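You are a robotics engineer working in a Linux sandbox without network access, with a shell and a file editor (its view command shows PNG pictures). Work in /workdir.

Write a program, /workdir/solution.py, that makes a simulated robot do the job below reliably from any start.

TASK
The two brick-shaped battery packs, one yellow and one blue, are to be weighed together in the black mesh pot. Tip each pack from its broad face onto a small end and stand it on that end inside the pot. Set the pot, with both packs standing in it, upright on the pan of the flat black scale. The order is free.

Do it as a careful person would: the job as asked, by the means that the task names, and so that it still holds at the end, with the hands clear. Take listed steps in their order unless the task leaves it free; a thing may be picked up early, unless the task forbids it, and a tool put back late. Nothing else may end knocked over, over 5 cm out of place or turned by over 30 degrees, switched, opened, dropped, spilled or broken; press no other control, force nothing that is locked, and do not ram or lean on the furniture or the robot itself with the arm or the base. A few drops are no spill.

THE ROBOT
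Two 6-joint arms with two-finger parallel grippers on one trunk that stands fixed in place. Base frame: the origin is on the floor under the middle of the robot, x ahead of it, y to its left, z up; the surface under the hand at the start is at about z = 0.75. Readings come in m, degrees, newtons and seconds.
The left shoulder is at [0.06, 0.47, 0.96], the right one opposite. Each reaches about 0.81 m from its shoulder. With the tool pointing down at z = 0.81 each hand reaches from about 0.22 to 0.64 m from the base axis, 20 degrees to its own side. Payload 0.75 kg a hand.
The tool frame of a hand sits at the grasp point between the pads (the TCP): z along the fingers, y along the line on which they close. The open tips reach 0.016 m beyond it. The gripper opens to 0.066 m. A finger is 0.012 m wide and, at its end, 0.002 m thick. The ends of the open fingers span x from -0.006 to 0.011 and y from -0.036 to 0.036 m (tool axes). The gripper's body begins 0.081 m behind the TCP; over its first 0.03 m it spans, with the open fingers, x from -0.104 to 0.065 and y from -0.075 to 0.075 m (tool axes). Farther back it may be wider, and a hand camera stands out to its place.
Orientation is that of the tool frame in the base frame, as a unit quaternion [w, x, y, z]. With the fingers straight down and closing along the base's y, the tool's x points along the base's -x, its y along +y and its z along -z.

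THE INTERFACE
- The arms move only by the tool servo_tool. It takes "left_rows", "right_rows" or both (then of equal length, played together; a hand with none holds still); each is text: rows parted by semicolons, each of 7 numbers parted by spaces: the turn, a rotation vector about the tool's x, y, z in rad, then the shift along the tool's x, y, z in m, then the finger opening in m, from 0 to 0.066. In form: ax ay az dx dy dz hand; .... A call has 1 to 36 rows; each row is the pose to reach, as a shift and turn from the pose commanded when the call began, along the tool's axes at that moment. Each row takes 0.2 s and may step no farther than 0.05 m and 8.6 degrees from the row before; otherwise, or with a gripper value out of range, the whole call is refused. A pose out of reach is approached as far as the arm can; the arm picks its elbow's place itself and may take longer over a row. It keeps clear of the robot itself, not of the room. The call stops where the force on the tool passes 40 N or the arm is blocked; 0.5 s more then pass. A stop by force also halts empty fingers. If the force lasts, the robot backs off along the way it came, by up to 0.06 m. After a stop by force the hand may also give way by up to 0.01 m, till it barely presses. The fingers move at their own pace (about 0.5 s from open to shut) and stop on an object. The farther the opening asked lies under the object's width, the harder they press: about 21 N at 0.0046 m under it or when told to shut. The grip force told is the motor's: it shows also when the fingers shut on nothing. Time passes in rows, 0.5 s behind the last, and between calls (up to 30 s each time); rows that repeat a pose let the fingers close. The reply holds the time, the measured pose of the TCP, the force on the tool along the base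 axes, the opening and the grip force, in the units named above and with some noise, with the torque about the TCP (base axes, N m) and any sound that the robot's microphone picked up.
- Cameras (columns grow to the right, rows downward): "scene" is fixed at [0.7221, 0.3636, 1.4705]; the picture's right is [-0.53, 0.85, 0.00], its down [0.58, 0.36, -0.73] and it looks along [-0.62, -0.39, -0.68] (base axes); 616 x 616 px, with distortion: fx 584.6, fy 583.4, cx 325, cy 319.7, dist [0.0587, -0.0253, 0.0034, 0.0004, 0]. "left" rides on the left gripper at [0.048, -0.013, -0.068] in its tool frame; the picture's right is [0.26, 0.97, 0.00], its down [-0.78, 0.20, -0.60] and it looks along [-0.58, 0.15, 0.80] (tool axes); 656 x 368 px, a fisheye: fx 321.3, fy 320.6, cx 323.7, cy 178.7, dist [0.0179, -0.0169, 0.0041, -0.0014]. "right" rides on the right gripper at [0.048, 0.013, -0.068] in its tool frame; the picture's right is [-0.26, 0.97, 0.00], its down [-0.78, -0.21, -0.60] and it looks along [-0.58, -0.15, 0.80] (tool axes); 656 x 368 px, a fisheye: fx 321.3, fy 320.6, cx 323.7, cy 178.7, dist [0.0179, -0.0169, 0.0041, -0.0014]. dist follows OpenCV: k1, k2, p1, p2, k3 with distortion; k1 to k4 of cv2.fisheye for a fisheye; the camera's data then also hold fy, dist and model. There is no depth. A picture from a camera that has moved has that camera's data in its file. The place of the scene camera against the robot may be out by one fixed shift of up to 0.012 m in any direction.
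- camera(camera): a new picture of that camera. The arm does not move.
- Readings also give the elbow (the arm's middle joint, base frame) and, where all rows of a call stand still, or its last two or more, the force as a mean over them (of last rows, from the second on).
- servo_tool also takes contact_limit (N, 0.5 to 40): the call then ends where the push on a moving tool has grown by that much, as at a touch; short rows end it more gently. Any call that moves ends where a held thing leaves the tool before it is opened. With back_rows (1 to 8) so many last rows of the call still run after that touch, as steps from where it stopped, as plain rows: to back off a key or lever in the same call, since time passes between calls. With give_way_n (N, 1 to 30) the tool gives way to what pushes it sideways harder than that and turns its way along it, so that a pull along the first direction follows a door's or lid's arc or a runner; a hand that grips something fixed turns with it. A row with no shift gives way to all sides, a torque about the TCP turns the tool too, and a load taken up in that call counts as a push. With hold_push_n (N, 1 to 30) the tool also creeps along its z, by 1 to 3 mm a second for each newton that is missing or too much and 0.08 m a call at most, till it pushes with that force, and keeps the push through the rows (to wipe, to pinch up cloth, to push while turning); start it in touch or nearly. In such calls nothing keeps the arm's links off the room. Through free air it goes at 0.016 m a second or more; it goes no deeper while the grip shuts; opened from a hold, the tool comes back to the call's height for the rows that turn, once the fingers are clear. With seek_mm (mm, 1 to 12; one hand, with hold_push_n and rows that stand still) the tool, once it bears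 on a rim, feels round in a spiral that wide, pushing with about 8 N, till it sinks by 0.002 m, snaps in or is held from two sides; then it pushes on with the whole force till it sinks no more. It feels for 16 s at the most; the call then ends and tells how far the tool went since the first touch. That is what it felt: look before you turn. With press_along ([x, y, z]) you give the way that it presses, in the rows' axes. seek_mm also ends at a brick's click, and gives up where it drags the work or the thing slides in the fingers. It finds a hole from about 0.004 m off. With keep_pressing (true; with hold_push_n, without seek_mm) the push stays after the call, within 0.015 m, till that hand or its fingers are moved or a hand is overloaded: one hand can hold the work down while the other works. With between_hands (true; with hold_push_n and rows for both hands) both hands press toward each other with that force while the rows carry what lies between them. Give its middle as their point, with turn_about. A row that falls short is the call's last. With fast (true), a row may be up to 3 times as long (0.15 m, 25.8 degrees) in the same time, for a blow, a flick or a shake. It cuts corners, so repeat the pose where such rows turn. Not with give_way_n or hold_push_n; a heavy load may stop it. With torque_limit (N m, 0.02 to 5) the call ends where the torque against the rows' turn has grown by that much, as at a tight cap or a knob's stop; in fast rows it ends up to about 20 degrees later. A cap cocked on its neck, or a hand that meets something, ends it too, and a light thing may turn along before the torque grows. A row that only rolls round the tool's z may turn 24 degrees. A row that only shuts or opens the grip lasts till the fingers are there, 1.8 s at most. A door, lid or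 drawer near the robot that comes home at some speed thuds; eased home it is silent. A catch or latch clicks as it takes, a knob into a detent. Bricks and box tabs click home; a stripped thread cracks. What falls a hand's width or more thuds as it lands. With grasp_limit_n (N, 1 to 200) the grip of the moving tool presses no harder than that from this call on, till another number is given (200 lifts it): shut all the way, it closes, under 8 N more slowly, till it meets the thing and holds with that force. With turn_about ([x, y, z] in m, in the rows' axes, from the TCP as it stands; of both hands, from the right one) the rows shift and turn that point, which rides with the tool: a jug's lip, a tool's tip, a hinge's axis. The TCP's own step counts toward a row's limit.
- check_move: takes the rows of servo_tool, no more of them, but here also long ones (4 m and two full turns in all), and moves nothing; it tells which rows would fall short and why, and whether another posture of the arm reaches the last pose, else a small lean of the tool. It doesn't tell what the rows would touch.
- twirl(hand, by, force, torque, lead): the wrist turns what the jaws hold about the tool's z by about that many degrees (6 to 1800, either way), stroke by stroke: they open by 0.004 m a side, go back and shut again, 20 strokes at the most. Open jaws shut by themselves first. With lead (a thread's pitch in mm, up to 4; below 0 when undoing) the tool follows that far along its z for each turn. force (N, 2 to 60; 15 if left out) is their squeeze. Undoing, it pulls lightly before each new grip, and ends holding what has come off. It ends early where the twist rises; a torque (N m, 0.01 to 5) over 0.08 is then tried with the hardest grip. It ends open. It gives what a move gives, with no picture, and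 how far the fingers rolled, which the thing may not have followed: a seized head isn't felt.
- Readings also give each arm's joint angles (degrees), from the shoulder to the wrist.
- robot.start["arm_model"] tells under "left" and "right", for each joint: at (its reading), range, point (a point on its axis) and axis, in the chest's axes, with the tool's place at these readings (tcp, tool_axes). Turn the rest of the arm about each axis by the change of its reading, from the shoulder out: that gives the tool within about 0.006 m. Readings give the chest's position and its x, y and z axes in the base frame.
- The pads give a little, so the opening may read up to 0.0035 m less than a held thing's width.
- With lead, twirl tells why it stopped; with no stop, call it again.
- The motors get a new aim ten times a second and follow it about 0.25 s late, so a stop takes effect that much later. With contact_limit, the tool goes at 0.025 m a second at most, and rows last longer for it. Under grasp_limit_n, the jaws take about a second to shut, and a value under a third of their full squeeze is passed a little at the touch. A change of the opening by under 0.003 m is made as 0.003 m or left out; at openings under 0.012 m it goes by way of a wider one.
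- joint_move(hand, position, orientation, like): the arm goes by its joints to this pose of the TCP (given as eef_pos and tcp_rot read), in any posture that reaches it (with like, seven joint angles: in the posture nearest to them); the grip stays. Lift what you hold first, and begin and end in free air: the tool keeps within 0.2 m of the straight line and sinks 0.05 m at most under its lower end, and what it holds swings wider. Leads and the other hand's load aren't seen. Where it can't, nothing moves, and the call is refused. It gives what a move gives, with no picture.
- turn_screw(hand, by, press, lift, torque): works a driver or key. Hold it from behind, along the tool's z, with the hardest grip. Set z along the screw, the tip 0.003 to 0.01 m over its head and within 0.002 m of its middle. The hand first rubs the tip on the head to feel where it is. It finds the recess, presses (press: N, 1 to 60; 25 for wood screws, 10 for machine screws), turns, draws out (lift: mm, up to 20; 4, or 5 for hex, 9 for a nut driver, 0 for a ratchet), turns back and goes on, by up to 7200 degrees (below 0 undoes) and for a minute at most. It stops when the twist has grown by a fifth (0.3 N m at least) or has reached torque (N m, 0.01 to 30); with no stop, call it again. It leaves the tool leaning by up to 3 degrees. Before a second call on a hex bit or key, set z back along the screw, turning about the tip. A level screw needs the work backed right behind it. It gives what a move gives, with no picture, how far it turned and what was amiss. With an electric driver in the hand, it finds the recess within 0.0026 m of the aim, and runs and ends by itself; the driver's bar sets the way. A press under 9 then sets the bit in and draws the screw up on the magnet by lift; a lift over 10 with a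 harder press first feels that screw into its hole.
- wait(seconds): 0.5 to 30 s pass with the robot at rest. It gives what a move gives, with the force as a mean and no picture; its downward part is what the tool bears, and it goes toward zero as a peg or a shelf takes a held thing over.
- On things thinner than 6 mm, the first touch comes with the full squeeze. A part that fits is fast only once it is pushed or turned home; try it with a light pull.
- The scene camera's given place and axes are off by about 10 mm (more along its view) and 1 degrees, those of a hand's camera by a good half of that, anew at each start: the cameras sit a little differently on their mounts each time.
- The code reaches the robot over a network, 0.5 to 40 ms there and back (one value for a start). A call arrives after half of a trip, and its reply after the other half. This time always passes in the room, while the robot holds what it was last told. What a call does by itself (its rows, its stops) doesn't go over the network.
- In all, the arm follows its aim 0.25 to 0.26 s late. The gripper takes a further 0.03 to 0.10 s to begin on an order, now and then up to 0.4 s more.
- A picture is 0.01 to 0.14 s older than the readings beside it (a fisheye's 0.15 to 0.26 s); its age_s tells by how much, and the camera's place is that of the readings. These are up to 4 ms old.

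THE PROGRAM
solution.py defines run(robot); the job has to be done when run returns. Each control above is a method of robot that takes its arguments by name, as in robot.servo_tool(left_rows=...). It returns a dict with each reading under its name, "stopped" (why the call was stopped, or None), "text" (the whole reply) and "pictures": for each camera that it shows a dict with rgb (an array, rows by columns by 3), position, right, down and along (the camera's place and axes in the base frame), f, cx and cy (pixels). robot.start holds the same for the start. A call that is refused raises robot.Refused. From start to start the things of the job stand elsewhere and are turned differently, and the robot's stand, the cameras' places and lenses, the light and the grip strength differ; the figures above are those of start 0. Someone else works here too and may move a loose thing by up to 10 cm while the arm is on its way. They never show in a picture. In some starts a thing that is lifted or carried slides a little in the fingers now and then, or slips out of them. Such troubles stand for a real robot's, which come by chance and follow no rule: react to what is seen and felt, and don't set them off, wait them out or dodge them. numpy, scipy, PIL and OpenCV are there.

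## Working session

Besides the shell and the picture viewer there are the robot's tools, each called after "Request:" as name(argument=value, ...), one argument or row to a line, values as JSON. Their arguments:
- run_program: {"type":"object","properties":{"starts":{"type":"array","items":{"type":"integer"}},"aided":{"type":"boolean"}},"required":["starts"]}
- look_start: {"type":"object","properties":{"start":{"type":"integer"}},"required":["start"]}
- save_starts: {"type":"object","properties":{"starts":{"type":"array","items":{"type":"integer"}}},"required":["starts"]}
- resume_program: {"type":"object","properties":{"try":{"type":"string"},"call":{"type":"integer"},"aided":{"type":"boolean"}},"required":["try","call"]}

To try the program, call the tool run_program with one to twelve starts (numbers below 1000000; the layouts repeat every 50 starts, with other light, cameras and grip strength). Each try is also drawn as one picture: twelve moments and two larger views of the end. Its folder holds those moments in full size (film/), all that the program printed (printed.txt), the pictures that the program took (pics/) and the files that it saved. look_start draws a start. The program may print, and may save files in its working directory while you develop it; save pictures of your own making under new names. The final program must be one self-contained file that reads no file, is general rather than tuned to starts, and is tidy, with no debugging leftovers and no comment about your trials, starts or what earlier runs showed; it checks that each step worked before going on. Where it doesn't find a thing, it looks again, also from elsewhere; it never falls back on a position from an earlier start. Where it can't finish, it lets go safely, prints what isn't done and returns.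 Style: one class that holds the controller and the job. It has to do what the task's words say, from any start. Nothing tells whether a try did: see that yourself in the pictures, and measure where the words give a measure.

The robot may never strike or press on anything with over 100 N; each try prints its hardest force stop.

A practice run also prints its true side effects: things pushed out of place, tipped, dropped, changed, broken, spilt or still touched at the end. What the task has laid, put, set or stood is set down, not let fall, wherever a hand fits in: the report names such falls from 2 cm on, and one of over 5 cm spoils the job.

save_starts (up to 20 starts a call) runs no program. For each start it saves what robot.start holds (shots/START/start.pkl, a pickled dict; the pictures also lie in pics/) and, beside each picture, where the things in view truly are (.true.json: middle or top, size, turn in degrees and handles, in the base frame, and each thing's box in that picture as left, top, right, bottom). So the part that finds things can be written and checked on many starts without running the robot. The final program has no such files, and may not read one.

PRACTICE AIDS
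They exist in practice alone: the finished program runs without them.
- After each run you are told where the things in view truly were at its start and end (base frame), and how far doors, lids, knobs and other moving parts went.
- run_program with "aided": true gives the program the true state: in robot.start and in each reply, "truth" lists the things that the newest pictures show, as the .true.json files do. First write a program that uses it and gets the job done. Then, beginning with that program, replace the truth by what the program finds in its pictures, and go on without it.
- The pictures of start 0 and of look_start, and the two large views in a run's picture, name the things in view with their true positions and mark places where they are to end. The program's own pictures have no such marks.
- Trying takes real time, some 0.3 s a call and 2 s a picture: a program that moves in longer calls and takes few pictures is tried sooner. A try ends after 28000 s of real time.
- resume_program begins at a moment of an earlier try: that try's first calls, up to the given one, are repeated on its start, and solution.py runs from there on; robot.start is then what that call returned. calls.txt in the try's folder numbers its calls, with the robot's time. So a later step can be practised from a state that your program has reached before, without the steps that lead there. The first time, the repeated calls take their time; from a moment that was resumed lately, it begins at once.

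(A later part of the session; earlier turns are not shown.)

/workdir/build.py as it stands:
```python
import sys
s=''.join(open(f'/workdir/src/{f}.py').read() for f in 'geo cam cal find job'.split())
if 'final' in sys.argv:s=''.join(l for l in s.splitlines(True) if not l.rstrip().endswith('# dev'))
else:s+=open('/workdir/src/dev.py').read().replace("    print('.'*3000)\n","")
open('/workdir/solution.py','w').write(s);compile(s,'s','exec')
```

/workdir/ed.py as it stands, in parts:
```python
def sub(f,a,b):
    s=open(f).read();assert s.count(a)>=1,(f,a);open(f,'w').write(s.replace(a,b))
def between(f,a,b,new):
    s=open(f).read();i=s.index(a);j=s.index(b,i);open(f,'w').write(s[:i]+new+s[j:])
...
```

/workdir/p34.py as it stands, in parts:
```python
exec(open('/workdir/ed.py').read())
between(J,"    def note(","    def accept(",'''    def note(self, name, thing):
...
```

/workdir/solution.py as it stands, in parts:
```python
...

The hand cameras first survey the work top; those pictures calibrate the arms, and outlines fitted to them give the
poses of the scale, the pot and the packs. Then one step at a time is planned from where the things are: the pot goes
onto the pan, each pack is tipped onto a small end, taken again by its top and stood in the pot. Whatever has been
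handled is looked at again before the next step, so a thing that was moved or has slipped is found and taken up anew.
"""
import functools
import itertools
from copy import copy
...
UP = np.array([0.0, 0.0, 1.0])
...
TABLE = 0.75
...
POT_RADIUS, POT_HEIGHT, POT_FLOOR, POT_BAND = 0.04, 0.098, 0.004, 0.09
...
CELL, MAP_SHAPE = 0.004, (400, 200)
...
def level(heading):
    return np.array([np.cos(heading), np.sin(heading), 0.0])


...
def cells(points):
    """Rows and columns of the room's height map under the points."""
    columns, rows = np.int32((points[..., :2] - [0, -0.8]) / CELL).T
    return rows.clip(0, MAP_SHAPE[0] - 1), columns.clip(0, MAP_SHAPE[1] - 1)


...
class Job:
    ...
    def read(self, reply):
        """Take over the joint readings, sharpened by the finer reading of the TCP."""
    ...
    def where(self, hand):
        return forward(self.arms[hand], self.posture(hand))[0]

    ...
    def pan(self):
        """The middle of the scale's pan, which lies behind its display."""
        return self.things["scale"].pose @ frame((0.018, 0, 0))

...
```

```bash
cd /workdir && sed -n 1,400p src/job.py
```

```text
# ---------------------------------------------------------------- grasps and room

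def grip_pose(point, heading, pitch):
    """The tool pose that has the middle of the fingertips at a point."""
    return tool_pose(point, heading, pitch) @ frame(-PADS)


def sighting_pose(spot, distance, heading, pitch, slant):
    """The tool pose that has a spot at that distance from the camera, slanting that far from the fingers' line."""
    sight = np.array([-np.sin(slant), 0, np.cos(slant)]) * distance + CAMERA
    return tool_pose(spot, heading, pitch) @ frame(-sight)


def survey_pose(hand, x, y, z, heading, pitch):
    side = 1 if hand == "left" else -1
    return tool_pose((x, side * y, z), side * heading * DEG, pitch * DEG)


def grasps(name, pose, tipping):
    """Ways to hold a thing: the pot by its rim, a standing pack by its top, a lying one across its length."""
    middle, axis = pose[:3, 3], upright_axis(pose)
    if name == "pot":
        spot, distance, slant, opening, width = middle + UP * POT_HEIGHT, 0.16, 22, 0.03, 0.004
        holds = [(spot + turn(UP * heading) @ (0.011 * np.tan(pitch * DEG), side * 0.0388, -0.022), heading, pitch)
                 for heading in np.arange(0, 360, 30) * DEG for side in (-1, 1) for pitch in (0, 10, 20, 30, 40)]
    elif axis == 0:
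        spot, distance, slant, opening, width = middle, 0.17, 42, 0.046, PACK[2]
        holds = [(middle + UP * (PACK[0] / 2 - 0.012), heading_of(side * pose[:3, 1]), -15) for side in (-1, 1)]
    else:
        spot, distance, slant, opening, width = middle, 0.145, 28, 0.052, PACK[3 - axis]
        holds = [(middle + side * pose[:3, 0] * 0.006 * tipping + UP * (0.0065 - PACK[axis] / 2),
                  heading_of(side * pose[:3, 0]), pitch)
                 for side in (-1, 1) for pitch in ((-30, -22) if tipping else (-15, 0, 15))]
    return [SimpleNamespace(pose=grip_pose(point, heading, pitch * DEG), heading=heading, pitch=pitch * DEG,
                            sighting=sighting_pose(spot, distance, heading, pitch * DEG, slant * DEG),
                            opening=opening, width=width, cost=(name == "pot") * (pitch / 20) ** 2)
            for point, heading, pitch in holds]


def squared(pose, held):
    """A tool pose, turned about the TCP till the held thing no longer leans."""
    thing = pose @ held
    axis = upright_axis(thing)
    lean = np.cross(thing[:3, axis] * np.sign(thing[2, axis]), UP)
    return frame(pose[:3, 3], turn(lean / np.sinc(np.arcsin(np.linalg.norm(lean)) / np.pi)) @ pose[:3, :3])


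def setting_pose(name, held, foot, heading, pitch):
    """The tool pose, near that heading and pitch, in which the held thing rests squarely on a spot."""
    pose = squared(tool_pose((0, 0, 0), heading, pitch), held)
    thing = pose @ held
    return frame(foot + UP * (PACK[upright_axis(thing)] / 2 if name in PACKS else 0) - thing[:3, 3]) @ pose


def hiding(view, poses):
    """A picture in which the things with the given poses count as out of sight."""
    view = copy(view)
    mask = np.ones(view.clear.shape, np.uint8)
    for name, pose in poses.items():
        points = carry(pose, body_points(name))
        if (carry(inverse(view.pose), points)[:, 2] > 0).any():
            cv2.fillConvexPoly(mask, cv2.convexHull(np.int32(project(view, points))), 0)
    view.clear = view.clear * cv2.erode(mask, np.ones((11, 11), np.uint8))
    return view


def grip_depth(name, held):
    """How far the fingers reach over a held thing."""
    points = carry(inverse(held), PADS - np.outer(np.arange(60) * 0.0005, UP))
    inside = points[:, 2] < POT_HEIGHT if name == "pot" else (np.abs(points) < PACK / 2).all(1)
    return inside.sum() * 0.0005


def finger_points(opening):
    return finger_sections(opening)[:, ::3].reshape(-1, 3)


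def cells(points):
    """Rows and columns of the room's height map under the points."""
    columns, rows = np.int32((points[..., :2] - [0, -0.8]) / CELL).T
    return rows.clip(0, MAP_SHAPE[0] - 1), columns.clip(0, MAP_SHAPE[1] - 1)


def patch_under(points, margin):
    """The cells of the height map that lie under the points' convex hull, widened by a margin."""
    patch = np.zeros(MAP_SHAPE, np.uint8)
    rows, columns = cells((points[:, None] + ring(margin, 0.0, 4).reshape(-1, 3)).reshape(-1, 3))
    cv2.fillConvexPoly(patch, cv2.convexHull(np.column_stack([columns, rows])), 1)
    return patch > 0


def clearance(arm, angles, heights, points):
    """By how much the arm, and by how much the given points of the tool frame, stay above the height map."""
    pose, _, places = forward(arm, angles)
    links = np.concatenate([np.linspace(places[4], end, 5) for end in (places[2], carry(pose, (0, 0, -0.14)))])
    body = np.r_[carry(pose, GRIPPER) - UP * 0.01, links - UP * 0.06]
    return [(part[:, 2] - heights[cells(part)]).min() for part in (body, carry(pose, points))]


def arched(arm, path, heights, upright):
    """A path, raised where the hand or its load would come too near the height map; None if that is out of reach.

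    If so told, it keeps the load upright all the way.
    """
    points, room = finger_points(max(arm.opening, arm.width)), (0.005, 0.018)
    if arm.load:
        points, room = np.r_[points, carry(arm.load.held, body_points(arm.load.name))], (0.005, 0.024)
    for _ in range(3):
        lifts = [max(0, *np.subtract(room, clearance(arm, angles, heights, points))) for angles in path]
        lifts = uniform_filter1d(maximum_filter1d(np.float64(lifts), 5), 3)
        path = [moved_to(arm, angles, forward(arm, angles)[0][:3, 3] + UP * lift) for angles, lift in zip(path, lifts)]
        if upright:
            path = [reach(arm, squared(forward(arm, angles)[0], arm.load.held)) for angles in path]
            if not unbroken(path):
                return None
    return None if any(reach(arm, forward(arm, angles)[0]) is None for angles in path[2:-2]) else path


class Setback(Exception):
    """A step didn't go as planned, so the robot has to look again and plan anew."""


class Job:
    """Sets the pot on the scale's pan and stands both battery packs in it."""

    def __init__(self, robot):
        self.robot = robot
        self.arms = {hand: read_arm(robot.start, hand) for hand in HANDS}
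        self.things = {}  # what is known of the scale, the pot and the packs, by name
        self.unsure = set()  # the things that have to be looked at again
        self.failed = []  # the poses of grasps that led nowhere
        self.clutter = np.zeros(MAP_SHAPE, np.float32)
        self.front, self.end = None, 0.68  # x of the work top's front edge, and of the surveyed ground's end
        self.detours = itertools.cycle(DETOURS)
        self.surveyed = False
        self.pot_last = False  # whether the pot has to be filled before it goes onto the pan
        self.shifts = dict.fromkeys(THINGS, 0)  # how often each thing was merely moved to a handier place
        self.hand = None  # the hand that has the middle of the work top

    # ------------------------------------------------------------ moving

    def read(self, reply):
        """Take over the joint readings, sharpened by the finer reading of the TCP."""
        for hand, arm in self.arms.items():
            angles = np.radians(reply[hand + "_joint angles"])[JOINTS]
            pose, jacobian, _ = forward(arm, angles)
            miss, jacobian = reply[hand + "_eef_pos"] + arm.shift - pose[:3, 3], jacobian[:3]
            arm.angles = angles + jacobian.T @ np.linalg.solve(jacobian @ jacobian.T + 0.03 * np.eye(3), miss)
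            arm.width = reply[hand + "_gripper_width"]

    def posture(self, hand):
        """The true joint angles, by the calibration."""
        return self.arms[hand].angles + self.arms[hand].offsets

    def where(self, hand):
        return forward(self.arms[hand], self.posture(hand))[0]

    def command(self, aims):
        """Play rows of joint aims, given for one hand or both."""
        for first in range(0, max(map(len, aims.values())), 36):
            rows = {}
            for hand, path in aims.items():
                arm = self.arms[hand]
                origin = inverse(forward(arm, arm.aim)[0])
                moves = [origin @ forward(arm, angles)[0] for angles in path[first:first + 36]]
                rows[hand + "_rows"] = ";".join(
                    " ".join(f"{value:.6f}" for value in (*turn_vector(move[:3, :3]), *move[:3, 3], arm.opening))
                    for move in moves)
            try:
                reply = self.robot.servo_tool(**rows)
            except self.robot.Refused as refusal:
                raise Setback(refusal)
            self.read(reply)
            cut = reply["stopped"] or ("the arm fell short" if "short by" in reply["text"] else None)
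            for hand, path in aims.items():
                self.arms[hand].aim = self.arms[hand].angles.copy() if cut else path[first:first + 36][-1]
            if cut:
                print('   text', reply["text"][-200:].replace(chr(10), ' '))  # dev
                raise Setback(cut)

    def follow(self, paths, rest=False):
        """Follow rows of true joint angles; each joint is led by about as much as its friction holds it back."""
        aims = {}
        for hand, path in paths.items():
            arm = self.arms[hand]
            path = np.asarray(path) - arm.offsets
            lead = known = arm.aim - arm.angles
            aims[hand] = []
            for angles, step in zip(path, np.diff(path, axis=0, prepend=[arm.angles])):
                low, high = friction(angles)
                known = known * np.exp(-np.abs(angles - arm.angles).max())
                lead = np.clip(lead + 8 * step, np.minimum(known, low), np.maximum(known, high))
                aims[hand].append(angles + lead)
            aims[hand] += aims[hand][-1:] + [path[-1] + friction(path[-1]).mean(0)] * (5 if rest else 0)
        self.command(aims)

    def line(self, hand, pose, step=0.012, rest=False):
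        """Go straight to a pose."""
        arm = self.arms[hand]
        path = straight(arm, self.posture(hand), pose)
        if path is None:
            raise Setback("a pose is out of reach")
        self.follow({hand: paced(arm, path, step)}, rest)

    def home_in(self, hand, pose, tolerance):
        """Go straight to a pose and trim away what is left over, without the shoulder, which sticks the most."""
        self.line(hand, pose, 0.007)
        weights = np.array([1, 1, 0.6, 0.03, 0.03, 0.03])
        errors = []  # dev
        for _ in range(4):
            here, jacobian, _ = forward(self.arms[hand], self.posture(hand))
            error = pose_error(pose, here) * weights
            errors.append(pose_error(pose, here)[:3] * 1000)  # dev
            if np.linalg.norm(error[:3]) < tolerance:
                break
            step = np.linalg.lstsq(jacobian * weights[:, None] * [1, 0, 1, 1, 1, 1], error, rcond=None)[0]
            self.follow({hand: [self.posture(hand) + step]})
        print('   home', *np.round(errors, 1), np.round(pose_error(pose, self.where(hand))[3:] / DEG, 1))  # dev

    def grip(self, hand, opening):
        """Set the fingers' opening while the arm holds still."""
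        arm = self.arms[hand]
        arm.opening = opening
        self.command({hand: [arm.angles + friction(arm.angles).mean(0)] * 4})

    def heights(self, without=None, margin=0.016, leeway=0.0):
        """A map of how high the room reaches, widened by a margin, and by a further leeway round loose things."""
        heights = TABLE + 0.03 * self.clutter
        for name, thing in self.things.items():
            if name != without and not (without == "pot" and self.is_in_pot(name)):
                points = carry(thing.pose, body_points(name))
                patch = patch_under(points, leeway * (name != "scale"))
                heights[patch] = np.maximum(heights[patch], points[:, 2].max())
        # Keep well above the robot's own stand, and above whatever lies beyond the surveyed ground.
        heights[:, :int(0.175 / CELL)] = np.maximum(heights[:, :int(0.175 / CELL)], TABLE + 0.09)
        heights[:, int((self.end + 0.01) / CELL):] = TABLE + 0.25
        return cv2.dilate(heights, cv2.getStructuringElement(cv2.MORPH_ELLIPSE, (2 * round(margin / CELL) + 1,) * 2))

    def travel(self, hand, pose, rest=False):
        """Go to a pose, if possible high enough to clear the loose things even where they no longer are as seen."""
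        arm, end = self.arms[hand], reach(self.arms[hand], pose)
        if end is None:
            raise Setback("a pose is out of reach")
        filled = arm.load and arm.load.name == "pot" and any(map(self.is_in_pot, PACKS))
        for leeway in (0.1, 0.05, 0.0) if apart(pose, self.where(hand)) > 0.05 else (0.0,):
            heights = self.heights(arm.load and arm.load.name, leeway=leeway)
            path = arched(arm, sweep(arm, self.posture(hand), end), heights, filled)
            if path is not None:
                print('   leeway', leeway) if leeway < 0.1 and apart(pose, self.where(hand)) > 0.05 else 0  # dev
                path = np.array([self.posture(hand), *path, end])
                return self.follow({hand: paced(arm, path, 0.02 if arm.load else 0.03)}, rest)
        raise Setback("there is no clear way for the " + hand + " hand")

    def use(self, hand):
        """Hand the middle of the work top over to one arm; the other waits at its own side."""
        if self.hand not in (None, hand):
            self.travel(self.hand, survey_pose(self.hand, *OUTER[-1]), rest=True)
        self.hand = hand

    # ------------------------------------------------------------ seeing

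    def look(self, hand):
        view = make_view(hand, self.arms[hand], self.robot.camera(camera=hand)["pictures"][hand])
        LOG.view(view)  # dev
        return view

    def tour(self):
        """Pictures of the whole work top, taken with both hands, which take turns in the middle."""
        self.use(None)
        views, detour = [], next(self.detours)
        for stops in zip(INNER + OUTER, OUTER + INNER):
            paths = {}
            for (hand, arm), stop in zip(self.arms.items(), stops):
                end = min((reach(arm, survey_pose(hand, *place)) for place in (np.add(stop, detour), stop)),
                          key=lambda angles: angles is None)
                paths[hand] = sweep(arm, self.posture(hand), end)
            rows = max(len(paced(self.arms[hand], path, 0.03)) for hand, path in paths.items())
            self.hand = HANDS[stops[1] in INNER]
            self.follow({hand: paced(self.arms[hand], path, 0.03, rows) for hand, path in paths.items()}, rest=True)
            views += [self.look(hand) for hand in HANDS]
        return views

    def survey(self):
        """Look over the work top, calibrate the arms by those pictures and find the things."""
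        views = self.tour()
        fingertips = {hand: find_fingertips([view for view in views if view.hand == hand]) for hand in HANDS}
        pairs = match_views(views)
        calibrate(self.arms, views, pairs, fingertips, [], (20, 8, 3, 1.5, 1))
        for view in views:
            view.clear = clear_mask(view)
        self.things, self.unsure = {}, set()
        for name in THINGS:
            if not self.find(name, views, least=FAINT_FIT):
                raise Setback("the " + name + " is not to be seen")
        landmarks = [landmark(name, thing.pose, views) for name, thing in self.things.items()]
        calibrate(self.arms, views, pairs, fingertips, landmarks, (1, 0.7))
        for name, thing in self.things.items():
            self.things[name] = refit(name, thing.views, self.seated(name), [0.006, 0.006, 0.004, 0.05])
            LOG.thing(name, self.things[name])  # dev
        self.map_clutter(views)
        for name in THINGS:
            if self.things[name].fit < GOOD_FIT:
                self.verify(name)
        self.surveyed = True

    def verify(self, name):
        """Take closer pictures, from several sides, of the place where the survey showed a thing only faintly."""
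        views = []
        for distance, slant in ((0.2, 35), (0.2, 45), (0.26, 20)):
            views.append(self.look_from(*self.viewpoint(HANDS, self.middle(name), distance, slant, views)))
            if self.find(name, views):
                return
        raise Setback("the " + name + " is not to be seen")

    def map_clutter(self, views):
        """Find the work top's front edge, and mark where something other than the things of the job lies on it."""
        scale = self.things["scale"].pose
        self.end = ground_end(scale)
        plan = floor_plan(TABLE + 0.005, CELL / 2, self.end)
        bare = [hiding(view, {name: thing.pose for name, thing in self.things.items()}) for view in views]
        busy = cv2.GaussianBlur(np.abs(level_edges(bare, plan, 0.4)), (0, 0), 1.5) > 0.2
        depths, foremost = plan[0, :, 0], carry(scale, body_points("scale"))[:, 0].min()
        self.front = max(depths[(busy.mean(0) > 0.6) & (depths < foremost)], default=foremost)
        self.clutter[:] = 1
        self.clutter[cells(plan.reshape(-1, 3))] = 0
        self.clutter[cells(plan[busy & (depths > self.front + 0.008)])] = 1
        print('front', self.front, foremost)  # dev
        for name in self.things.keys() - {"scale"}:
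            self.clutter[patch_under(carry(self.things[name].pose, body_points(name)), 0.024)] = 0

    def seated(self, name):
        """A thing's pose, at the height at which it rests on the work top, the scale or the pot's floor."""
        pose = self.things[name].pose
        foot = carry(pose, body_points(name))[:, 2].min() - POT_FLOOR * self.is_in_pot(name)
        return raised(pose, min(TABLE - foot, TABLE + SCALE[2] - foot, key=abs))

    def note(self, name, thing):
        """Take over a thing's new pose; what stands in the pot goes with it, and is in doubt if that was far."""
        for pack in filter(self.is_in_pot, PACKS if name == "pot" else ()):
            self.things[pack].pose = thing.pose @ inverse(self.things[name].pose) @ self.things[pack].pose
            if apart(thing.pose, self.things[name].pose) > 0.015:
                self.unsure.add(pack)
        self.things[name] = thing

    def accept(self, name, thing, least):
        """Take over what was seen of a thing if it fits the pictures well enough."""
        if thing.fit < least:
            return False
        self.note(name, thing)
        self.unsure.discard(name)
        return True

    def find(self, name, views, rival=0.0, least=GOOD_FIT):
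        """Seek a thing anywhere in the pictures; far from where it last was, or on another face, it must fit better."""
        if name == "scale":
            found = find_scale(views)
        elif name == "pot":
            found = find_pot(views, self.things["scale"].pose)
        else:
            found = find_pack(views, name, self.things["scale"].pose)
        for thing in found:
            last = self.things[name].pose if name in self.things else frame(thing.pose[:3, 3])
            thing.fit -= 0.1 * (apart(thing.pose, last) > (0.02 if name == "scale" else 0.2))
            thing.merit = thing.fit - 0.08 * (upright_axis(thing.pose) != upright_axis(last))
            if name == "pot":
                thing.pose[:3, :3] = last[:3, :3]
        best = max(found, key=lambda thing: thing.merit, default=None)
        best and LOG.thing(name, best, 'find %s' % np.sort([thing.fit for thing in found])[::-1][:3])  # dev
        return best is not None and best.merit > rival + 0.03 and self.accept(name, best, least)

    def fit_in_place(self, name, view):
        """How a picture shows a thing near the pose that it last had."""
        spread = [0.01, 0.01, 0.003] if name == "pot" else [0.008, 0.008, 0.004, 0.4]
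        if name == "scale":
            view, spread = hiding(view, {"pot": self.things["pot"].pose}), [0.008, 0.008, 0.003, 0.05]
        seen = refit(name, [view], self.seated(name), spread)
        LOG.thing(name, seen, 'confirm')  # dev
        return seen

    def locate(self, name, views):
        """Sharpen a thing's pose by the last picture or, failing a sure fit there, seek it in all of them."""
        seen = self.fit_in_place(name, views[-1])
        doubtful = seen.fit < (FAIR_FIT if name == "scale" or self.is_in_pot(name) else SURE_FIT)
        if doubtful and self.find(name, views, seen.fit):
            return True
        return self.accept(name, seen, FAIR_FIT)

    def check_pot(self, view):
        """Notice if a picture shows the pot's place without the pot."""
        if self.fit_in_place("pot", view).fit < FAIR_FIT:
            self.unsure.add("pot")

    def viewpoint(self, hands, spot, distance, slant, taken=()):
        """A hand and an easy pose from which it sees a spot at that slant, from another side than those taken."""
        heights, options = self.heights(), []
        for hand, heading, more in itertools.product(hands, np.arange(0, 360, 20) * DEG, (0, 12, 24)):
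            pose = sighting_pose(spot, distance, heading, (slant + more - 26) * DEG, 26 * DEG)
            angles = reach(self.arms[hand], pose)
```

```bash
cd /workdir && sed -n 401,800p src/job.py
```

```text
            if angles is not None and min(clearance(self.arms[hand], angles, heights, finger_points(OPEN))) > 0.015:
                alike = sum(max(view.tool[:2, 0] @ pose[:2, 0], 0) for view in taken)
                effort = 0.3 * np.abs(angles - self.posture(hand)).sum() + 3 * (hand != self.hand)
                options.append((strain(angles) + effort + 3 * alike + more / 10, hand, pose))
        if not options:
            raise Setback("there is no place to look from")
        return min(options, key=lambda option: option[0])[1:]

    def look_from(self, hand, pose):
        """Take a picture from a pose, and keep an eye on the pot by the way."""
        self.use(hand)
        self.travel(hand, pose, rest=True)
        view, outline = self.look(hand), carry(self.things["pot"].pose, pot_outline())
        if "pot" not in self.unsure and sample(view.clear, project(view, outline)).mean() > 0.6:
            self.check_pot(view)
        return view

    def inspect(self, name):
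        """Look at a thing from near by; if it isn't where it was, seek it from other sides and then everywhere."""
        views, steep = [], name == "pot" or self.is_in_pot(name)
        for distance, slant in ((0.2, 8 if steep else 30), (0.28, 20), (0.28, 35), (0.3, 10)):
            views.append(self.look_from(*self.viewpoint(HANDS, self.middle(name), distance, slant, views)))
            if self.locate(name, views):
                break
        else:
            if not self.find(name, self.tour()):
                raise Setback("the " + name + " is not to be seen")
        for other in sorted(self.unsure, key=THINGS.index):
            self.accept(other, self.fit_in_place(other, views[-1]), FAIR_FIT if self.is_in_pot(other) else GOOD_FIT)

    # ------------------------------------------------------------ planning

    def pan(self):
        """The middle of the scale's pan, which lies behind its display."""
        return self.things["scale"].pose @ frame((0.018, 0, 0))

    def middle(self, name):
        return self.things[name].pose[:3, 3] + UP * (0.07 if name == "pot" else 0)

    def is_in_pot(self, name):
        known = name in PACKS and name in self.things and "pot" in self.things
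        return known and apart(self.things[name].pose, self.things["pot"].pose) < POT_RADIUS

    def span(self, hand, points):
        """The level distance from a hand's shoulder."""
        return np.linalg.norm(points[..., :2] - self.arms[hand].points[0, :2], axis=-1)

    def filler(self):
        """The hand that fills the pot: the one that is nearer to the pan."""
        return min(HANDS, key=lambda hand: self.span(hand, self.pan()[:3, 3]))

    def cost(self, hand, pose, heights, opening, rise):
        """How awkward it is to come down to a pose from that far above it."""
        arm = self.arms[hand]
        low, high = reach(arm, pose), reach(arm, raised(pose, rise))
        if low is None or high is None or np.abs(low - high).max() > 50 * DEG:
            return np.inf
        body, fingers = clearance(arm, low, heights, finger_points(opening))
        if body < 0 or self.span(hand, carry(pose, GRIPPER)).min() < 0.14:
            return np.inf
        return strain(low) + strain(high) + 6 * (fingers < 0) + max(0.03 - body, 0) * 30

    def grasp_cost(self, hand, grasp, heights):
        """How awkward a grasp is; more so if it has failed before or comes near a pack that stands in the pot."""
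        cost = grasp.cost + self.cost(hand, grasp.pose, heights, grasp.opening, 0.05)
        if np.isfinite(cost):
            cost += 0.3 * min(strain(reach(self.arms[hand], grasp.sighting)), 4)
            cost += 2 * sum(mismatch(grasp.pose, pose) < 0.1 for pose in self.failed)
            gaps = [apart(grasp.pose, self.things[pack].pose) for pack in filter(self.is_in_pot, PACKS)]
            cost += 3 * (min(gaps, default=1) < 0.036)
        return cost

    def free_spots(self, name, giver, taker, room):
        """Free places, handy for both those hands and not far from the thing, with their costs.

        They lie on the work top or, for a pack while the pot isn't due there, on the pan.
        """
        heights, pan = self.heights(name, 0), self.pan()
        heights[:, :int(self.front / CELL)] = np.inf
        spots = floor_plan(TABLE, 0.01, self.end).reshape(-1, 3).astype(float)
        on_pan = (np.abs(carry(inverse(pan), spots)[:, :2]) < 0.06).all(1) & (self.pot_last and name in PACKS)
        spots[on_pan, 2] = pan[2, 3]
        space = np.where(on_pan, *(cv2.distanceTransform(np.uint8(heights < floor + 0.005), cv2.DIST_L2, 5)[cells(spots)]
                                   for floor in (pan[2, 3], TABLE))) * CELL
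        costs = np.where(space > room, (np.maximum(room + 0.025 - space, 0) / 0.02) ** 2, np.inf)
        costs += 3 * np.linalg.norm(spots[:, :2] - self.things[name].pose[:2, 3], axis=1) + 0.5 * on_pan
        ranks = costs.copy()
        for hand, easy in {giver: 0.58, taker: 0.48}.items():
            span = self.span(hand, spots)
            ranks += (np.maximum(span - easy, 0) / 0.07) ** 2 + (np.maximum(0.34 - span, 0) / 0.04) ** 2
        chosen = []
        while len(chosen) < 10 and ranks.min() < 20:
            chosen.append((spots[ranks.argmin()], costs[ranks.argmin()]))
            ranks[np.linalg.norm(spots - chosen[-1][0], axis=1) < 0.028] = np.inf
        return chosen

    def plan(self, name, goals_for, tipping=False):
        """The hand, grasp and goal that take a thing on with the least awkwardness; None if there are none."""
        pose, heights, best = self.things[name].pose, self.heights(name), None
        for hand in HANDS:
            options = sorted(((self.grasp_cost(hand, grasp, heights), grasp) for grasp in grasps(name, pose, tipping)),
                             key=lambda option: option[0])
            goals = goals_for(name, hand, tipping) if np.isfinite(options[0][0]) else []
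            for (first, grasp), goal in itertools.product(options, goals):
                bound = np.inf if best is None else best.cost
                if first + goal.cost >= bound:
                    continue
                held, pitch = inverse(grasp.pose) @ pose, grasp.pitch + tipping * np.pi / 2
                end = setting_pose(name, held, goal.foot, goal.heading, pitch)
                cost = first + goal.cost + self.cost(hand, end, goal.heights, grasp.opening, goal.rise)
                if cost < bound:
                    cost += 0.15 * np.abs(reach(self.arms[hand], end) - reach(self.arms[hand], grasp.pose)).sum()
                if cost < bound:
                    cost += goal.sequel(end @ held)
                if cost < bound:
                    best = SimpleNamespace(cost=cost, grasp_cost=first, name=name, hand=hand, grasp=grasp, goal=goal,
                                           held=held, pitch=pitch, tipping=tipping)
        print('   plan', name, best and (best.hand, round(float(best.cost), 2), best.goal.foot, round(best.goal.heading / DEG), round(best.pitch / DEG)))  # dev
        return best

    def goals_on_table(self, name, hand, tipping):
        """Free places to set a thing down at, rated by how well it can be taken on from there."""
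        heights = self.heights(name)
        lying = name in PACKS and not tipping and upright_axis(self.things[name].pose) != 0
        taker = hand if lying else self.filler()

        def sequel(pose):
            if name in PACKS:
                return min(self.grasp_cost(taker, grasp, heights) for grasp in grasps(name, pose, lying))
            if apart(pose, self.things[name].pose) < 0.025:
                return np.inf
            gap = min((apart(pose, self.things[pack].pose) for pack in PACKS if not self.is_in_pot(pack)), default=1)
            crowding = 30 * max(0.15 - gap, 0) + 3 * (hand != taker)
            return (self.span(taker, pose[:3, 3]) / 0.55) ** 8 + crowding * self.pot_last

        return [SimpleNamespace(foot=spot, heading=heading, cost=cost, rise=0.05, heights=heights, sequel=sequel,
                                in_pot=False)
                for spot, cost in self.free_spots(name, hand, taker, 0.055 if lying or name == "pot" else 0.035)
                for heading in np.arange(0, 360, 20 if name in PACKS else 40) * DEG]

    def goals_on_pan(self, *_):
        """The pan's middle, with the hand coming from any side."""
        heights = self.heights("pot")
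        return [SimpleNamespace(foot=self.pan()[:3, 3], heading=heading, cost=0, rise=0.04, heights=heights,
                                sequel=lambda pose: 0, in_pot=False) for heading in np.arange(0, 360, 20) * DEG]

    def goals_in_pot(self, name, *_):
        """Places beside the pot's middle, opposite the other pack if that is in, with the fingers leaning inward."""
        pot, heights = self.things["pot"].pose, self.heights("pot")
        others = [self.things[other].pose for other in PACKS if other != name and self.is_in_pot(other)]
        outward = heading_of(pot[:3, 3] - self.arms[self.filler()].points[0])
        headings = [heading_of(other[:3, 3] - pot[:3, 3]) for other in others] or outward + np.radians([-90, 90])
        return [SimpleNamespace(foot=pot[:3, 3] - level(heading + skew) * 0.0175 + UP * POT_FLOOR, heading=heading + skew,
                                cost=8 * abs(skew), rise=0.112, heights=np.minimum(heights, pot[2, 3]),
                                sequel=lambda pose: 0, in_pot=True)
                for heading in headings for skew in (0, -12 * DEG, 12 * DEG)]

    def fillable(self, name):
        """Whether that pack could be let down into the pot where this stands."""
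        return any(self.cost(self.filler(), grip_pose(goal.foot + UP * 0.06, goal.heading, -15 * DEG), goal.heights,
                             PACK[2], goal.rise + 0.005) < np.inf for goal in self.goals_in_pot(name))

    def left_to_do(self):
        """The things that aren't where they are to end."""
        if not self.surveyed:
            return ["pot", *PACKS]
        return (["pot"] * int(apart(self.things["pot"].pose, self.pan()) > 0.025)
                + [name for name in PACKS if not self.is_in_pot(name) or upright_axis(self.things[name].pose) != 0])

    def next_task(self):
        """The thing to take on next, and a plan that brings it a step on if it needn't first be shifted.

        The pot goes onto the pan first, unless the fingers can't reach down into it there.
        """
        rest = self.left_to_do()
        packs = [name for name in PACKS if name in rest]
        if packs and not self.pot_last:
            self.pot_last = (self.span(self.filler(), self.pan()[:3, 3]) > 0.545 if "pot" in rest
                             else not self.fillable(packs[0]))
        if packs and self.pot_last and not self.fillable(packs[0]):
            return "pot", None
        name = packs[0] if packs and self.pot_last else rest[0]
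        if name == "pot":
            in_the_way = [pack for pack in packs if not self.is_in_pot(pack)
                          and apart(self.things[pack].pose, self.pan()) < 0.09]
            return (in_the_way[0], None) if in_the_way else (name, self.plan(name, self.goals_on_pan))
        if upright_axis(self.things[name].pose) == 0:
            return name, self.plan(name, self.goals_in_pot)
        return name, self.plan(name, self.goals_on_table, tipping=True)

    def next_plan(self):
        """Take the next thing straight on where that is easy, else to a place from which it will be."""
        name, plan = self.next_task()
        effort = np.inf if plan is None else plan.grasp_cost if plan.tipping else plan.cost
        if effort > 4 and self.shifts[name] < 6:
            shift = self.plan(name, self.goals_on_table)
            if shift is not None and shift.cost + 3 < effort:
                self.shifts[name] += 1
                return shift
        if plan is None:
            raise Setback("there is no way to take the " + name + " on")
        return plan

    # ------------------------------------------------------------ handling

    def sight(self, plan, pose):
        """Look at the thing from a pose near the planned grasp, and fit the grasp to where it is."""
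        name = plan.name
        self.unsure.add(name)
        self.locate(name, [self.look_from(plan.hand, pose)])
        if self.unsure:
            raise Setback("the " + min(self.unsure) + " isn't where it was")
        options = grasps(name, self.things[name].pose, plan.tipping)
        grasp = min(options, key=lambda grasp: mismatch(grasp.pose, plan.grasp.pose))
        if mismatch(grasp.pose, plan.grasp.pose) > 0.4:
            raise Setback("the " + name + " has been moved")
        return grasp

    def pick(self, plan):
        """Look at the thing from near by and again from just over the grasp, take it, lift it and check the grip."""
        name, hand, arm = plan.name, plan.hand, self.arms[plan.hand]
        sighting = plan.grasp.sighting
        if strain(reach(arm, sighting)) > 4:
            sighting = self.viewpoint([hand], self.middle(name), 0.18, 30)[1]
        self.failed.append(plan.grasp.pose)
        grasp = self.sight(plan, sighting)
        arm.opening = grasp.opening
        behind = frame(-level(grasp.heading) * 0.04 * np.tan(max(grasp.pitch, 0)))
        grasp = self.sight(plan, behind @ raised(grasp.pose, 0.04))
        pose = self.things[name].pose
        self.unsure.add(name)
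        self.failed[-1] = grasp.pose
        self.home_in(hand, grasp.pose, 0.0015)
        self.grip(hand, 0.0)
        print('   gripped', arm.width)  # dev
        plan.grasp, plan.origin, plan.held = grasp, pose, inverse(self.where(hand)) @ pose
        if name in PACKS:
            plan.held[1, 3] = 0.0
        arm.load = plan
        if not self.holds(hand):
            raise Setback("the fingers missed the " + name)
        self.line(hand, raised(grasp.pose, 0.04), rest=True)
        self.check_grip(plan, grip_depth(name, plan.held) / 2)

    def holds(self, hand):
        """Whether the fingers stand as far apart as what they should hold is wide."""
        arm = self.arms[hand]
        return arm.load is not None and arm.width > 0.001 and abs(arm.width - arm.load.grasp.width) < 0.0045

    def check_grip(self, plan, depth):
        """Take a picture of how the held thing lies in the fingers, which have to reach that deep over it."""
        name, hand = plan.name, plan.hand
        if not self.holds(hand):
            raise Setback("the " + name + " slipped")
        view = self.look(hand)
        LOG.held(name, view, plan.held)  # dev
        held, fit = refit_held(name, view, plan.held)
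        LOG.thing(name, SimpleNamespace(pose=view.tool @ held, fit=fit, views=[view]), 'held')  # dev
        print('   depth', grip_depth(name, held))  # dev
        if fit > FAIR_FIT:
            plan.held = held
        if grip_depth(name, plan.held) < depth or (name in PACKS and fit <= FAIR_FIT):
            raise Setback("the " + name + " hangs badly in the fingers")
        return view

    def beside_pot(self, plan, pose):
        """A pose near the one over the pot, from which the camera sees the pot past the held pack and the fingers."""
        arm, above = self.arms[plan.hand], frame(level(plan.goal.heading) * 0.02) @ raised(pose, plan.goal.rise)
        options = [(above @ frame((0, shift * np.sign(arm.seat[1, 3]), 0)), cost)
                   for shift, cost in ((0.075, 0), (0.05, 2), (-0.085, 3))]
        return min(options, key=lambda option: strain(reach(arm, option[0])) + option[1])[0]

    def put(self, plan):
        """Carry the held thing over its goal, see how it hangs in the fingers and set it down."""
        name, hand, goal = plan.name, plan.hand, plan.goal
        pose = setting_pose(name, plan.held, goal.foot, goal.heading, plan.pitch)
        self.travel(hand, self.beside_pot(plan, pose) if goal.in_pot else raised(pose, 0.024), rest=True)
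        view = self.check_grip(plan, 0.005 if goal.in_pot else 0.0)
        if goal.in_pot:
            self.set_down(hand, self.lower_into_pot(plan, view), in_pot=True)
        else:
            self.set_down(hand, setting_pose(name, plan.held, goal.foot, goal.heading, plan.pitch))

    def lower_into_pot(self, plan, view):
        """Aim anew by a picture of the pot, look again from over its rim, and bring the held pack part way down."""
        name, hand = plan.name, plan.hand
        before = self.things["pot"].pose
        self.unsure.add("pot")
        seen = self.locate("pot", [hiding(view, {name: view.tool @ plan.held})])
        if not seen or apart(self.things["pot"].pose, before) > 0.015:
            raise Setback("the pot isn't where it was")
        goal = min(self.goals_in_pot(name), key=lambda other: abs(wrap(other.heading - plan.goal.heading)))
        pose = setting_pose(name, plan.held, goal.foot, goal.heading, plan.pitch)
        self.travel(hand, raised(pose, goal.rise))
        self.home_in(hand, raised(pose, 0.102), 0.0015)
        view = self.look(hand)
        LOG.held(name, view, plan.held); LOG.views[-1].over = 1  # dev
        self.check_pot(hiding(view, {name: view.tool @ plan.held}))
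        if "pot" in self.unsure:
            raise Setback("the pot isn't where it was")
        self.unsure |= {"pot", *filter(self.is_in_pot, PACKS)}
        for height in (0.076, 0.045):
            self.home_in(hand, raised(pose, height), 0.0015)
        return pose

    def set_down(self, hand, pose, in_pot=False):
        """Lower the held thing till it bears the hand up, let go of it and draw the fingers back."""
        arm, plan = self.arms[hand], self.arms[hand].load
        self.home_in(hand, raised(pose, 0.008), 0.002)
        for depth in (0.002, 0.005, 0.008):
            self.line(hand, raised(pose, -depth), 0.003)
            print('   set', depth, pose_error(pose, self.where(hand))[:3] * 1000, arm.width)  # dev
            if self.where(hand)[2, 3] > pose[2, 3] - depth + 0.0025:
                break
        if not self.holds(hand):
            raise Setback("the " + plan.name + " slipped")
        self.note(plan.name, SimpleNamespace(pose=pose @ plan.held))
        arm.load = None
        self.grip(hand, plan.grasp.width + 0.006 if in_pot else plan.grasp.opening)
        self.withdraw(hand)

    def withdraw(self, hand):
        """Draw the fingers back along themselves as far as the arm allows, and open them only when they are clear."""
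        for distance in (0.015, 0.045):
            pose = self.where(hand) @ frame((0, 0, -distance))
            if straight(self.arms[hand], self.posture(hand), pose) is not None:
                self.line(hand, pose, 0.008)
        self.arms[hand].opening = OPEN

    def recover(self):
        """After a setback: put back what is still held, or free the fingers."""
        hand = self.hand
        if hand is None:
            return
        arm = self.arms[hand]
        if self.holds(hand):
            plan = arm.load
            was, now = (carry(pose, body_points(plan.name))[:, 2].min()
                        for pose in (plan.origin, plan.grasp.pose @ plan.held))
            pose = raised(plan.grasp.pose, was - now)
            self.travel(hand, raised(pose, 0.02))
            plan.held = inverse(pose) @ plan.origin
            self.set_down(hand, pose)
        elif arm.opening < OPEN:
            if arm.load:
                self.things[arm.load.name].pose[:2, 3] = (self.where(hand) @ arm.load.held)[:2, 3]
                arm.load = None
                self.grip(hand, arm.width + 0.006)
            self.withdraw(hand)

    # ------------------------------------------------------------ the job

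    def advance(self):
        """Do the next step; tell whether the job is done."""
        if not self.surveyed:
            self.survey()
        while self.unsure:
            self.inspect(min(self.unsure, key=("pot", *PACKS, "scale").index))
        if not self.left_to_do():
            return True
        plan = self.next_plan()
        self.pick(plan)
        self.put(plan)
        self.failed.pop()
        rest = self.left_to_do()
        if not rest or (plan.name == "pot" and "pot" not in rest):
            self.unsure.add("scale")
        return False

    def retire(self):
        """Set down what is still held and draw the hand back to its own side."""
        for _ in range(3):
            try:
                self.recover()
                return self.use(None)
            except Setback as setback:
                print("Setback:", setback)

    def run(self):
        """Work step by step till the job is seen to be done, or till there have been too many setbacks."""
        setbacks, done = 0, False
        for _ in range(40):
            try:
                self.recover()
                done = self.advance()
            except (Setback, ValueError, cv2.error) as setback:
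                traceback.print_exc(file=__import__('sys').stdout) if not isinstance(setback, Setback) else 0  # dev
                setbacks += 1
                print("Setback:", setback)
            if done or setbacks > 12:
                break
        self.retire()
        open_points = ["the " + name + " is not in its place" for name in self.left_to_do()]
        print("Done." if done else "Not done: " + ("; ".join(open_points) or "the result could not be checked") + ".")


def run(robot):
    Job(robot).run()
```

```bash
cd /workdir && cat ed.py && python build.py final && awk 'length>120{print FILENAME": "FNR": "length}' solution.py; python -m pyflakes solution.py 2>&1 | head; cat src/dev.py; grep -n "" /dev/null; tail -5 runs/030_start64/printed.txt
```

```text
def sub(f,a,b):
    s=open(f).read();assert s.count(a)>=1,(f,a);open(f,'w').write(s.replace(a,b))
def between(f,a,b,new):
    s=open(f).read();i=s.index(a);j=s.index(b,i);open(f,'w').write(s[:i]+new+s[j:])
G,M,C,F,J,D=['/workdir/src/%s.py'%n for n in 'geo cam cal find job dev'.split()]
solution.py: 1217: 121
solution.py: 1286: 122
python3.13: No module named pyflakes


import pickle, time, traceback
np.set_printoptions(precision=2, suppress=True, linewidth=200)
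class Log:
    def __init__(s): s.views=[];s.things=[];s.truth=None;s.t=0;s.pic=0;s.calls=0;s.moves=[];s.last={}
    def view(s,v):
        v.truth=s.truth;v.n=s.calls;c=copy(v);c.layers=c.clear=None;c.slopes={};s.views.append(c)
        for T in s.truth or []:
            if 'centre' in T:
                k=T['name'] if T['name'] in('pen pot','parts scale','blue battery pack','yellow battery pack') else None
                now=(*T['centre'],T.get('tilt',0));old=s.last.get(k)
                if k and old and (np.abs(np.subtract(now,old))>[.0025,.0025,.0025,2]).any():print('      TRUE',v.n,k.split()[0],np.int32(np.round(np.array(now[:3])*1000)),'moved',np.int32(np.round(np.subtract(now,old)[:3]*1000)),'tilt',now[3])
                if k and (not old or (np.abs(np.subtract(now,old))>[.0025,.0025,.0025,2]).any()):s.last[k]=now
    def thing(s,name,t,tag='found'):
        full={'pot':'pen pot','scale':'parts scale'}.get(name,name+' battery pack');err=''
        for T in [T for v in sorted(t.views,key=lambda v:-v.n) for T in v.truth or []]:
            if T['name']==full and 'centre' in T:
                c=carry(t.pose,{'pot':(0,0,.049),'scale':(0,0,-.009)}.get(name,(0,0,0)));err='err %s tilt %s'%(np.round((c-T['centre'])*1000,1),T.get('tilt'));break
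        print('  #%d t%.0f'%(s.calls,s.t),tag,name,np.int32(t.pose[:3,3]*1000),'up',upright_axis(t.pose),'fit %.2f'%t.fit,err)
        s.things.append((tag,name,t.pose.copy(),t.fit,[v.n for v in t.views]))
    def held(s,name,v,held):
        s.thing(name,SimpleNamespace(pose=v.tool@held,fit=0,views=[v]),'nominal');s.views[-1].held=held.copy();s.views[-1].heldname=name
LOG=Log()
class Spy:
    def __init__(s,r): s.r=r;s.start=r.start;s.Refused=r.Refused
    def __getattr__(s,k):
        def f(**kw):
            r=getattr(s.r,k)(**kw);LOG.calls+=1;LOG.t=r.get('time_s',LOG.t)
            if k=='camera':LOG.truth=r.get('truth')
            else:LOG.moves.append((LOG.calls,{a:b for a,b in r.items() if a not in('pictures','text','truth')},{h:a.aim.copy() for h,a in LOG.job.arms.items()}))
            return r
        return f
def pad():print(" "*3200+".")
def run(robot):
    job=LOG.job=Job(Spy(robot))
    try: job.run()
    except Exception: traceback.print_exc(file=__import__('sys').stdout)
    for v in LOG.views: place_view(v,job.arms[v.hand])
    print('peak MB',__import__('resource').getrusage(0).ru_maxrss//1024)
    for a in job.arms.values(): a.load=None
    pickle.dump((job.arms,LOG.views,LOG.things,LOG.moves,job.clutter),open('job.pkl','wb'));pad()
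  #212 t442 confirm blue [415 -48 806] up 0 fit 0.59 err [ 5.9  5.5 -0.6] tilt 90
  #212 t442 confirm yellow [438 -74 803] up 0 fit 0.62 err [ 4.4  5.3 -4. ] tilt 90
Done.
peak MB 370
                                                                                                                                                                                                                                                                                                                                                                                                                                                                                                                                                                                                                                                                                                                                                                                                                                                                                                                                                                                                                                                                                                                                                                                                                                                                                                                                                                                                                                                                                                                                                                                                                                                                                                                                                                                                                                                                                                                                                                                                                                                                                                                                                                                                                                                                                                        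                                                                                                                                                                                                                                                                                                                                                                                                                                                                                                                                                                                                                                                                                                                                                                                                                                                                                                                                                                                                                        .
```

```bash
cd /workdir && cp -r src src_bak_ctx5 && cat > /tmp/edit1.py <<'EOF'
exec(open('/workdir/ed.py').read())
sub(J,'''        space = np.where(on_pan, *(cv2.distanceTransform(np.uint8(heights < floor + 0.005), cv2.DIST_L2, 5)[cells(spots)]
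                                   for floor in (pan[2, 3], TABLE))) * CELL
''','''        gaps = [cv2.distanceTransform(np.uint8(heights < z + 0.005), cv2.DIST_L2, 5) for z in (pan[2, 3], TABLE)]
        space = np.where(on_pan, gaps[0][cells(spots)], gaps[1][cells(spots)]) * CELL
''')
sub(J,'''        return [SimpleNamespace(foot=pot[:3, 3] - level(heading + skew) * 0.0175 + UP * POT_FLOOR, heading=heading + skew,
                                cost=8 * abs(skew), rise=0.112, heights=np.minimum(heights, pot[2, 3]),
                                sequel=lambda pose: 0, in_pot=True)
''','''        return [SimpleNamespace(foot=pot[:3, 3] - level(heading + skew) * 0.0175 + UP * POT_FLOOR,
                                heading=heading + skew, cost=8 * abs(skew), rise=0.112,
                                heights=np.minimum(heights, pot[2, 3]), sequel=lambda pose: 0, in_pot=True)
''')
between(G,'The hand cameras first survey','"""\nimport functools','''The hand cameras first survey the work top; those pictures calibrate the arms, and outlines fitted to them give the
poses of the scale, the pot and the packs. Then one step at a time is planned from where the things are: the pot goes
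onto the pan, each pack is tipped onto a small end, taken again by its top and stood in the pot. Where the pan is too
far away to reach down into the pot there, the pot is filled nearer by and carried over last. Whatever has been handled
is looked at again before the next step, so a thing that was moved or has slipped is found and taken up anew.
''')
EOF
python /tmp/edit1.py && python build.py final && awk 'length>120{print FILENAME": "FNR": "length}' solution.py
cat > /tmp/unused.py <<'EOF'
import ast,re,collections
src=open('/workdir/solution.py').read();t=ast.parse(src)
names=[]
for n in ast.walk(t):
    if isinstance(n,(ast.FunctionDef,ast.ClassDef)):names.append(n.name)
for n in t.body:
    if isinstance(n,ast.Assign):
        for x in ast.walk(n.targets[0]):
            if isinstance(x,ast.Name):names.append(x.id)
    if isinstance(n,(ast.Import,ast.ImportFrom)):names+=[a.asname or a.name for a in n.names]
for k in names:
    if len(re.findall(r'\b'+k+r'\b',src))<2:print('unused',k)
for f in ast.walk(t):
    if isinstance(f,ast.FunctionDef):
        st={x.id for x in ast.walk(f) if isinstance(x,ast.Name) and isinstance(x.ctx,ast.Store)}|{a.arg for a in f.args.args}
        ld={x.id for x in ast.walk(f) if isinstance(x,ast.Name) and isinstance(x.ctx,ast.Load)}
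        u=st-ld-{'_','self'}
        if u:print(f.name,u)
print([l for l in src.splitlines() if re.search('LOG|dev|traceback|truth|open\(',l)])
EOF
python /tmp/unused.py 2>/dev/null; wc -l solution.py; python build.py
```

```text
unused __init__
[]
1525 solution.py
```

Request:
run_program(
  starts=[69,119,150,151,152,155,156,157,158,160,161,162],
  aided=true,
)

```text
start 69: the program ran to its end; ended at 429 s after 204 calls; force stops 0; side effects: none; picture: runs/031_start69/film.png
truly, at the start (base frame, m): yellow battery pack middle [0.308, -0.375, 0.76], turned 158.0 degrees; pen pot top [0.256, 0.133, 0.754], turned -53.0 degrees; blue battery pack middle [0.271, 0.263, 0.76], turned 95.0 degrees; pen pot middle [0.256, 0.133, 0.799], turned -53.0 degrees; parts scale pan top [0.368, -0.07, 0.768], turned -90.0 degrees; parts scale middle [0.35, -0.07, 0.759], turned -90.0 degrees; parts scale tare button middle [0.264, -0.125, 0.769], slid to -0.0 (shut 0.0, open 0.002); orange propeller middle [0.523, 0.027, 0.753], turned 13.0 degrees; orange propeller middle [0.505, 0.075, 0.753], turned -62.0 degrees; usb stick middle [0.593, 0.045, 0.754], turned -75.0 degrees; throttle dial middle [0.682, -0.176, 0.787], turned to 0.0 degrees (shut 0.0, open 180.0); brushless motor middle [0.531, 0.124, 0.762], turned -170.0 degrees; brushless motor middle [0.512, 0.169, 0.762], turned -25.0 degrees; alcohol spray trigger middle [0.754, 0.035, 0.93], turned to -0.0 degrees (shut 0.0, open 20.0); brushless motor middle [0.499, 0.218, 0.762], turned -70.0 degrees; steel parts dish middle [0.638, 0.15, 0.771], turned -90.0 degrees
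truly, at the end (base frame, m): yellow battery pack middle [0.385, -0.08, 0.807], turned -127.0 degrees; pen pot top [0.369, -0.072, 0.772], turned -61.0 degrees; blue battery pack middle [0.355, -0.062, 0.807], turned -127.0 degrees; pen pot middle [0.369, -0.072, 0.817], turned -61.0 degrees; parts scale pan top [0.368, -0.07, 0.768], turned -90.0 degrees; parts scale tare button middle [0.264, -0.125, 0.769], slid to -0.0 (shut 0.0, open 0.002); brushless motor middle [0.499, 0.218, 0.762], turned -70.0 degrees; brushless motor middle [0.512, 0.169, 0.762], turned -25.0 degrees; brushless motor middle [0.549, 0.216, 0.762], turned 60.0 degrees; pliers middle [0.583, -0.678, 0.758], turned -22.0 degrees; printer door middle [0.695, -0.572, 0.915], turned to 0.0 degrees (shut 0.0, open 115.0); parts scale middle [0.35, -0.07, 0.759], turned -90.0 degrees
truly, parts that move: parts scale tare button slides from 0 (shut) to 2 (open) mm: -0 at the start, -0 to -0 on the way, -0 at the end; throttle dial turns from 0 (shut) to 180 (open) degrees: 0 at the start, 0 to 0 on the way, 0 at the end; alcohol spray trigger turns from 0 (shut) to 20 (open) degrees: -0 at the start, -0 to -0 on the way, -0 at the end; printer door turns from 0 (shut) to 115 (open) degrees: 0 at the start, 0 to 0 on the way, 0 at the end; charger start button slides from 0 (shut) to 2 (open) mm: -0 at the start, -0 to -0 on the way, -0 at the end; keypad point key slides from 0 (shut) to 1 (open) mm: -0 at the start, -0 to -0 on the way, -0 at the end; keypad enter key slides from 0 (shut) to 1 (open) mm: -0 at the start, -0 to -0 on the way, -0 at the end; keypad zero key slides from 0 (shut) to 1 (open) mm: -0 at the start, -0 to -0 on the way, -0 at the end
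                                                                                                                                                                                                                                                                                                                                                                                                                                                                                                                                                                                                                                                                                                                                                                                                                                                                                                                                                                                                                                                                                                                                                                                                                                                                                                                                                                                                                                                                                                                                                                                                                                                                                                                                                                                                                                                                                                                                                                                                                                                                                                                                                                                                                                                                                                                                                                                                                                                                                                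                                                                                                  .

start 119: the program ran to its end; ended at 395 s after 193 calls; force stops 0; side effects: none; picture: runs/031_start119/film.png
truly, at the start (base frame, m): yellow battery pack middle [0.308, -0.375, 0.76], turned 158.0 degrees; pen pot top [0.256, 0.133, 0.754], turned -53.0 degrees; blue battery pack middle [0.271, 0.263, 0.76], turned 95.0 degrees; pen pot middle [0.256, 0.133, 0.799], turned -53.0 degrees; parts scale pan top [0.368, -0.07, 0.768], turned -90.0 degrees; parts scale tare button middle [0.264, -0.125, 0.769], slid to -0.0 (shut 0.0, open 0.002); parts scale middle [0.35, -0.07, 0.759], turned -90.0 degrees; brushless motor middle [0.512, 0.169, 0.762], turned -25.0 degrees; brushless motor middle [0.499, 0.218, 0.762], turned -70.0 degrees; orange propeller middle [0.505, 0.075, 0.753], turned -62.0 degrees; brushless motor middle [0.531, 0.124, 0.762], turned -170.0 degrees; orange propeller middle [0.523, 0.027, 0.753], turned 13.0 degrees; brushless motor middle [0.549, 0.216, 0.762], turned 60.0 degrees; usb stick middle [0.593, 0.045, 0.754], turned -75.0 degrees; steel parts dish middle [0.638, 0.15, 0.771], turned -90.0 degrees; throttle dial middle [0.682, -0.176, 0.787], turned to 0.0 degrees (shut 0.0, open 180.0)
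truly, at the end (base frame, m): yellow battery pack middle [0.389, -0.081, 0.807], turned 172.0 degrees; pen pot top [0.373, -0.072, 0.772], turned -126.0 degrees; blue battery pack middle [0.358, -0.062, 0.807], turned 172.0 degrees; pen pot middle [0.373, -0.072, 0.817], turned -126.0 degrees; parts scale pan top [0.368, -0.07, 0.768], turned -90.0 degrees; parts scale tare button middle [0.264, -0.125, 0.769], slid to -0.0 (shut 0.0, open 0.002); brushless motor middle [0.499, 0.218, 0.762], turned -70.0 degrees; brushless motor middle [0.512, 0.169, 0.762], turned -25.0 degrees; brushless motor middle [0.549, 0.216, 0.762], turned 60.0 degrees; parts scale middle [0.35, -0.07, 0.759], turned -90.0 degrees; printer door middle [0.695, -0.572, 0.915], turned to 0.0 degrees (shut 0.0, open 115.0); pliers middle [0.583, -0.678, 0.758], turned -22.0 degrees
truly, parts that move: parts scale tare button slides from 0 (shut) to 2 (open) mm: -0 at the start, -0 to -0 on the way, -0 at the end; throttle dial turns from 0 (shut) to 180 (open) degrees: 0 at the start, 0 to 0 on the way, 0 at the end; printer door turns from 0 (shut) to 115 (open) degrees: 0 at the start, 0 to 0 on the way, 0 at the end; alcohol spray trigger turns from 0 (shut) to 20 (open) degrees: -0 at the start, -0 to -0 on the way, -0 at the end; keypad point key slides from 0 (shut) to 1 (open) mm: -0 at the start, -0 to -0 on the way, -0 at the end; keypad enter key slides from 0 (shut) to 1 (open) mm: -0 at the start, -0 to -0 on the way, -0 at the end; keypad zero key slides from 0 (shut) to 1 (open) mm: -0 at the start, -0 to -0 on the way, -0 at the end; keypad three key slides from 0 (shut) to 1 (open) mm: -0 at the start, -0 to -0 on the way, -0 at the end
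                                                                                                                                                                                                                                                                                                                                                                                                                                                                                                                                                                                                                                                                                                                                                                                                                                                                                                                                                                                                                                                                                                                                                                                                                                                                                                                                                                                                                                                                                                                                                                                                                                                                                                                                                                                                                                                                                                                                                                                                                                                                                                                                                                                                                                                                                                                                                                                                                                                                                                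                                                                                                  .

start 150: the program ran to its end; ended at 410 s after 202 calls; force stops 0; side effects: none; picture: runs/031_start150/film.png
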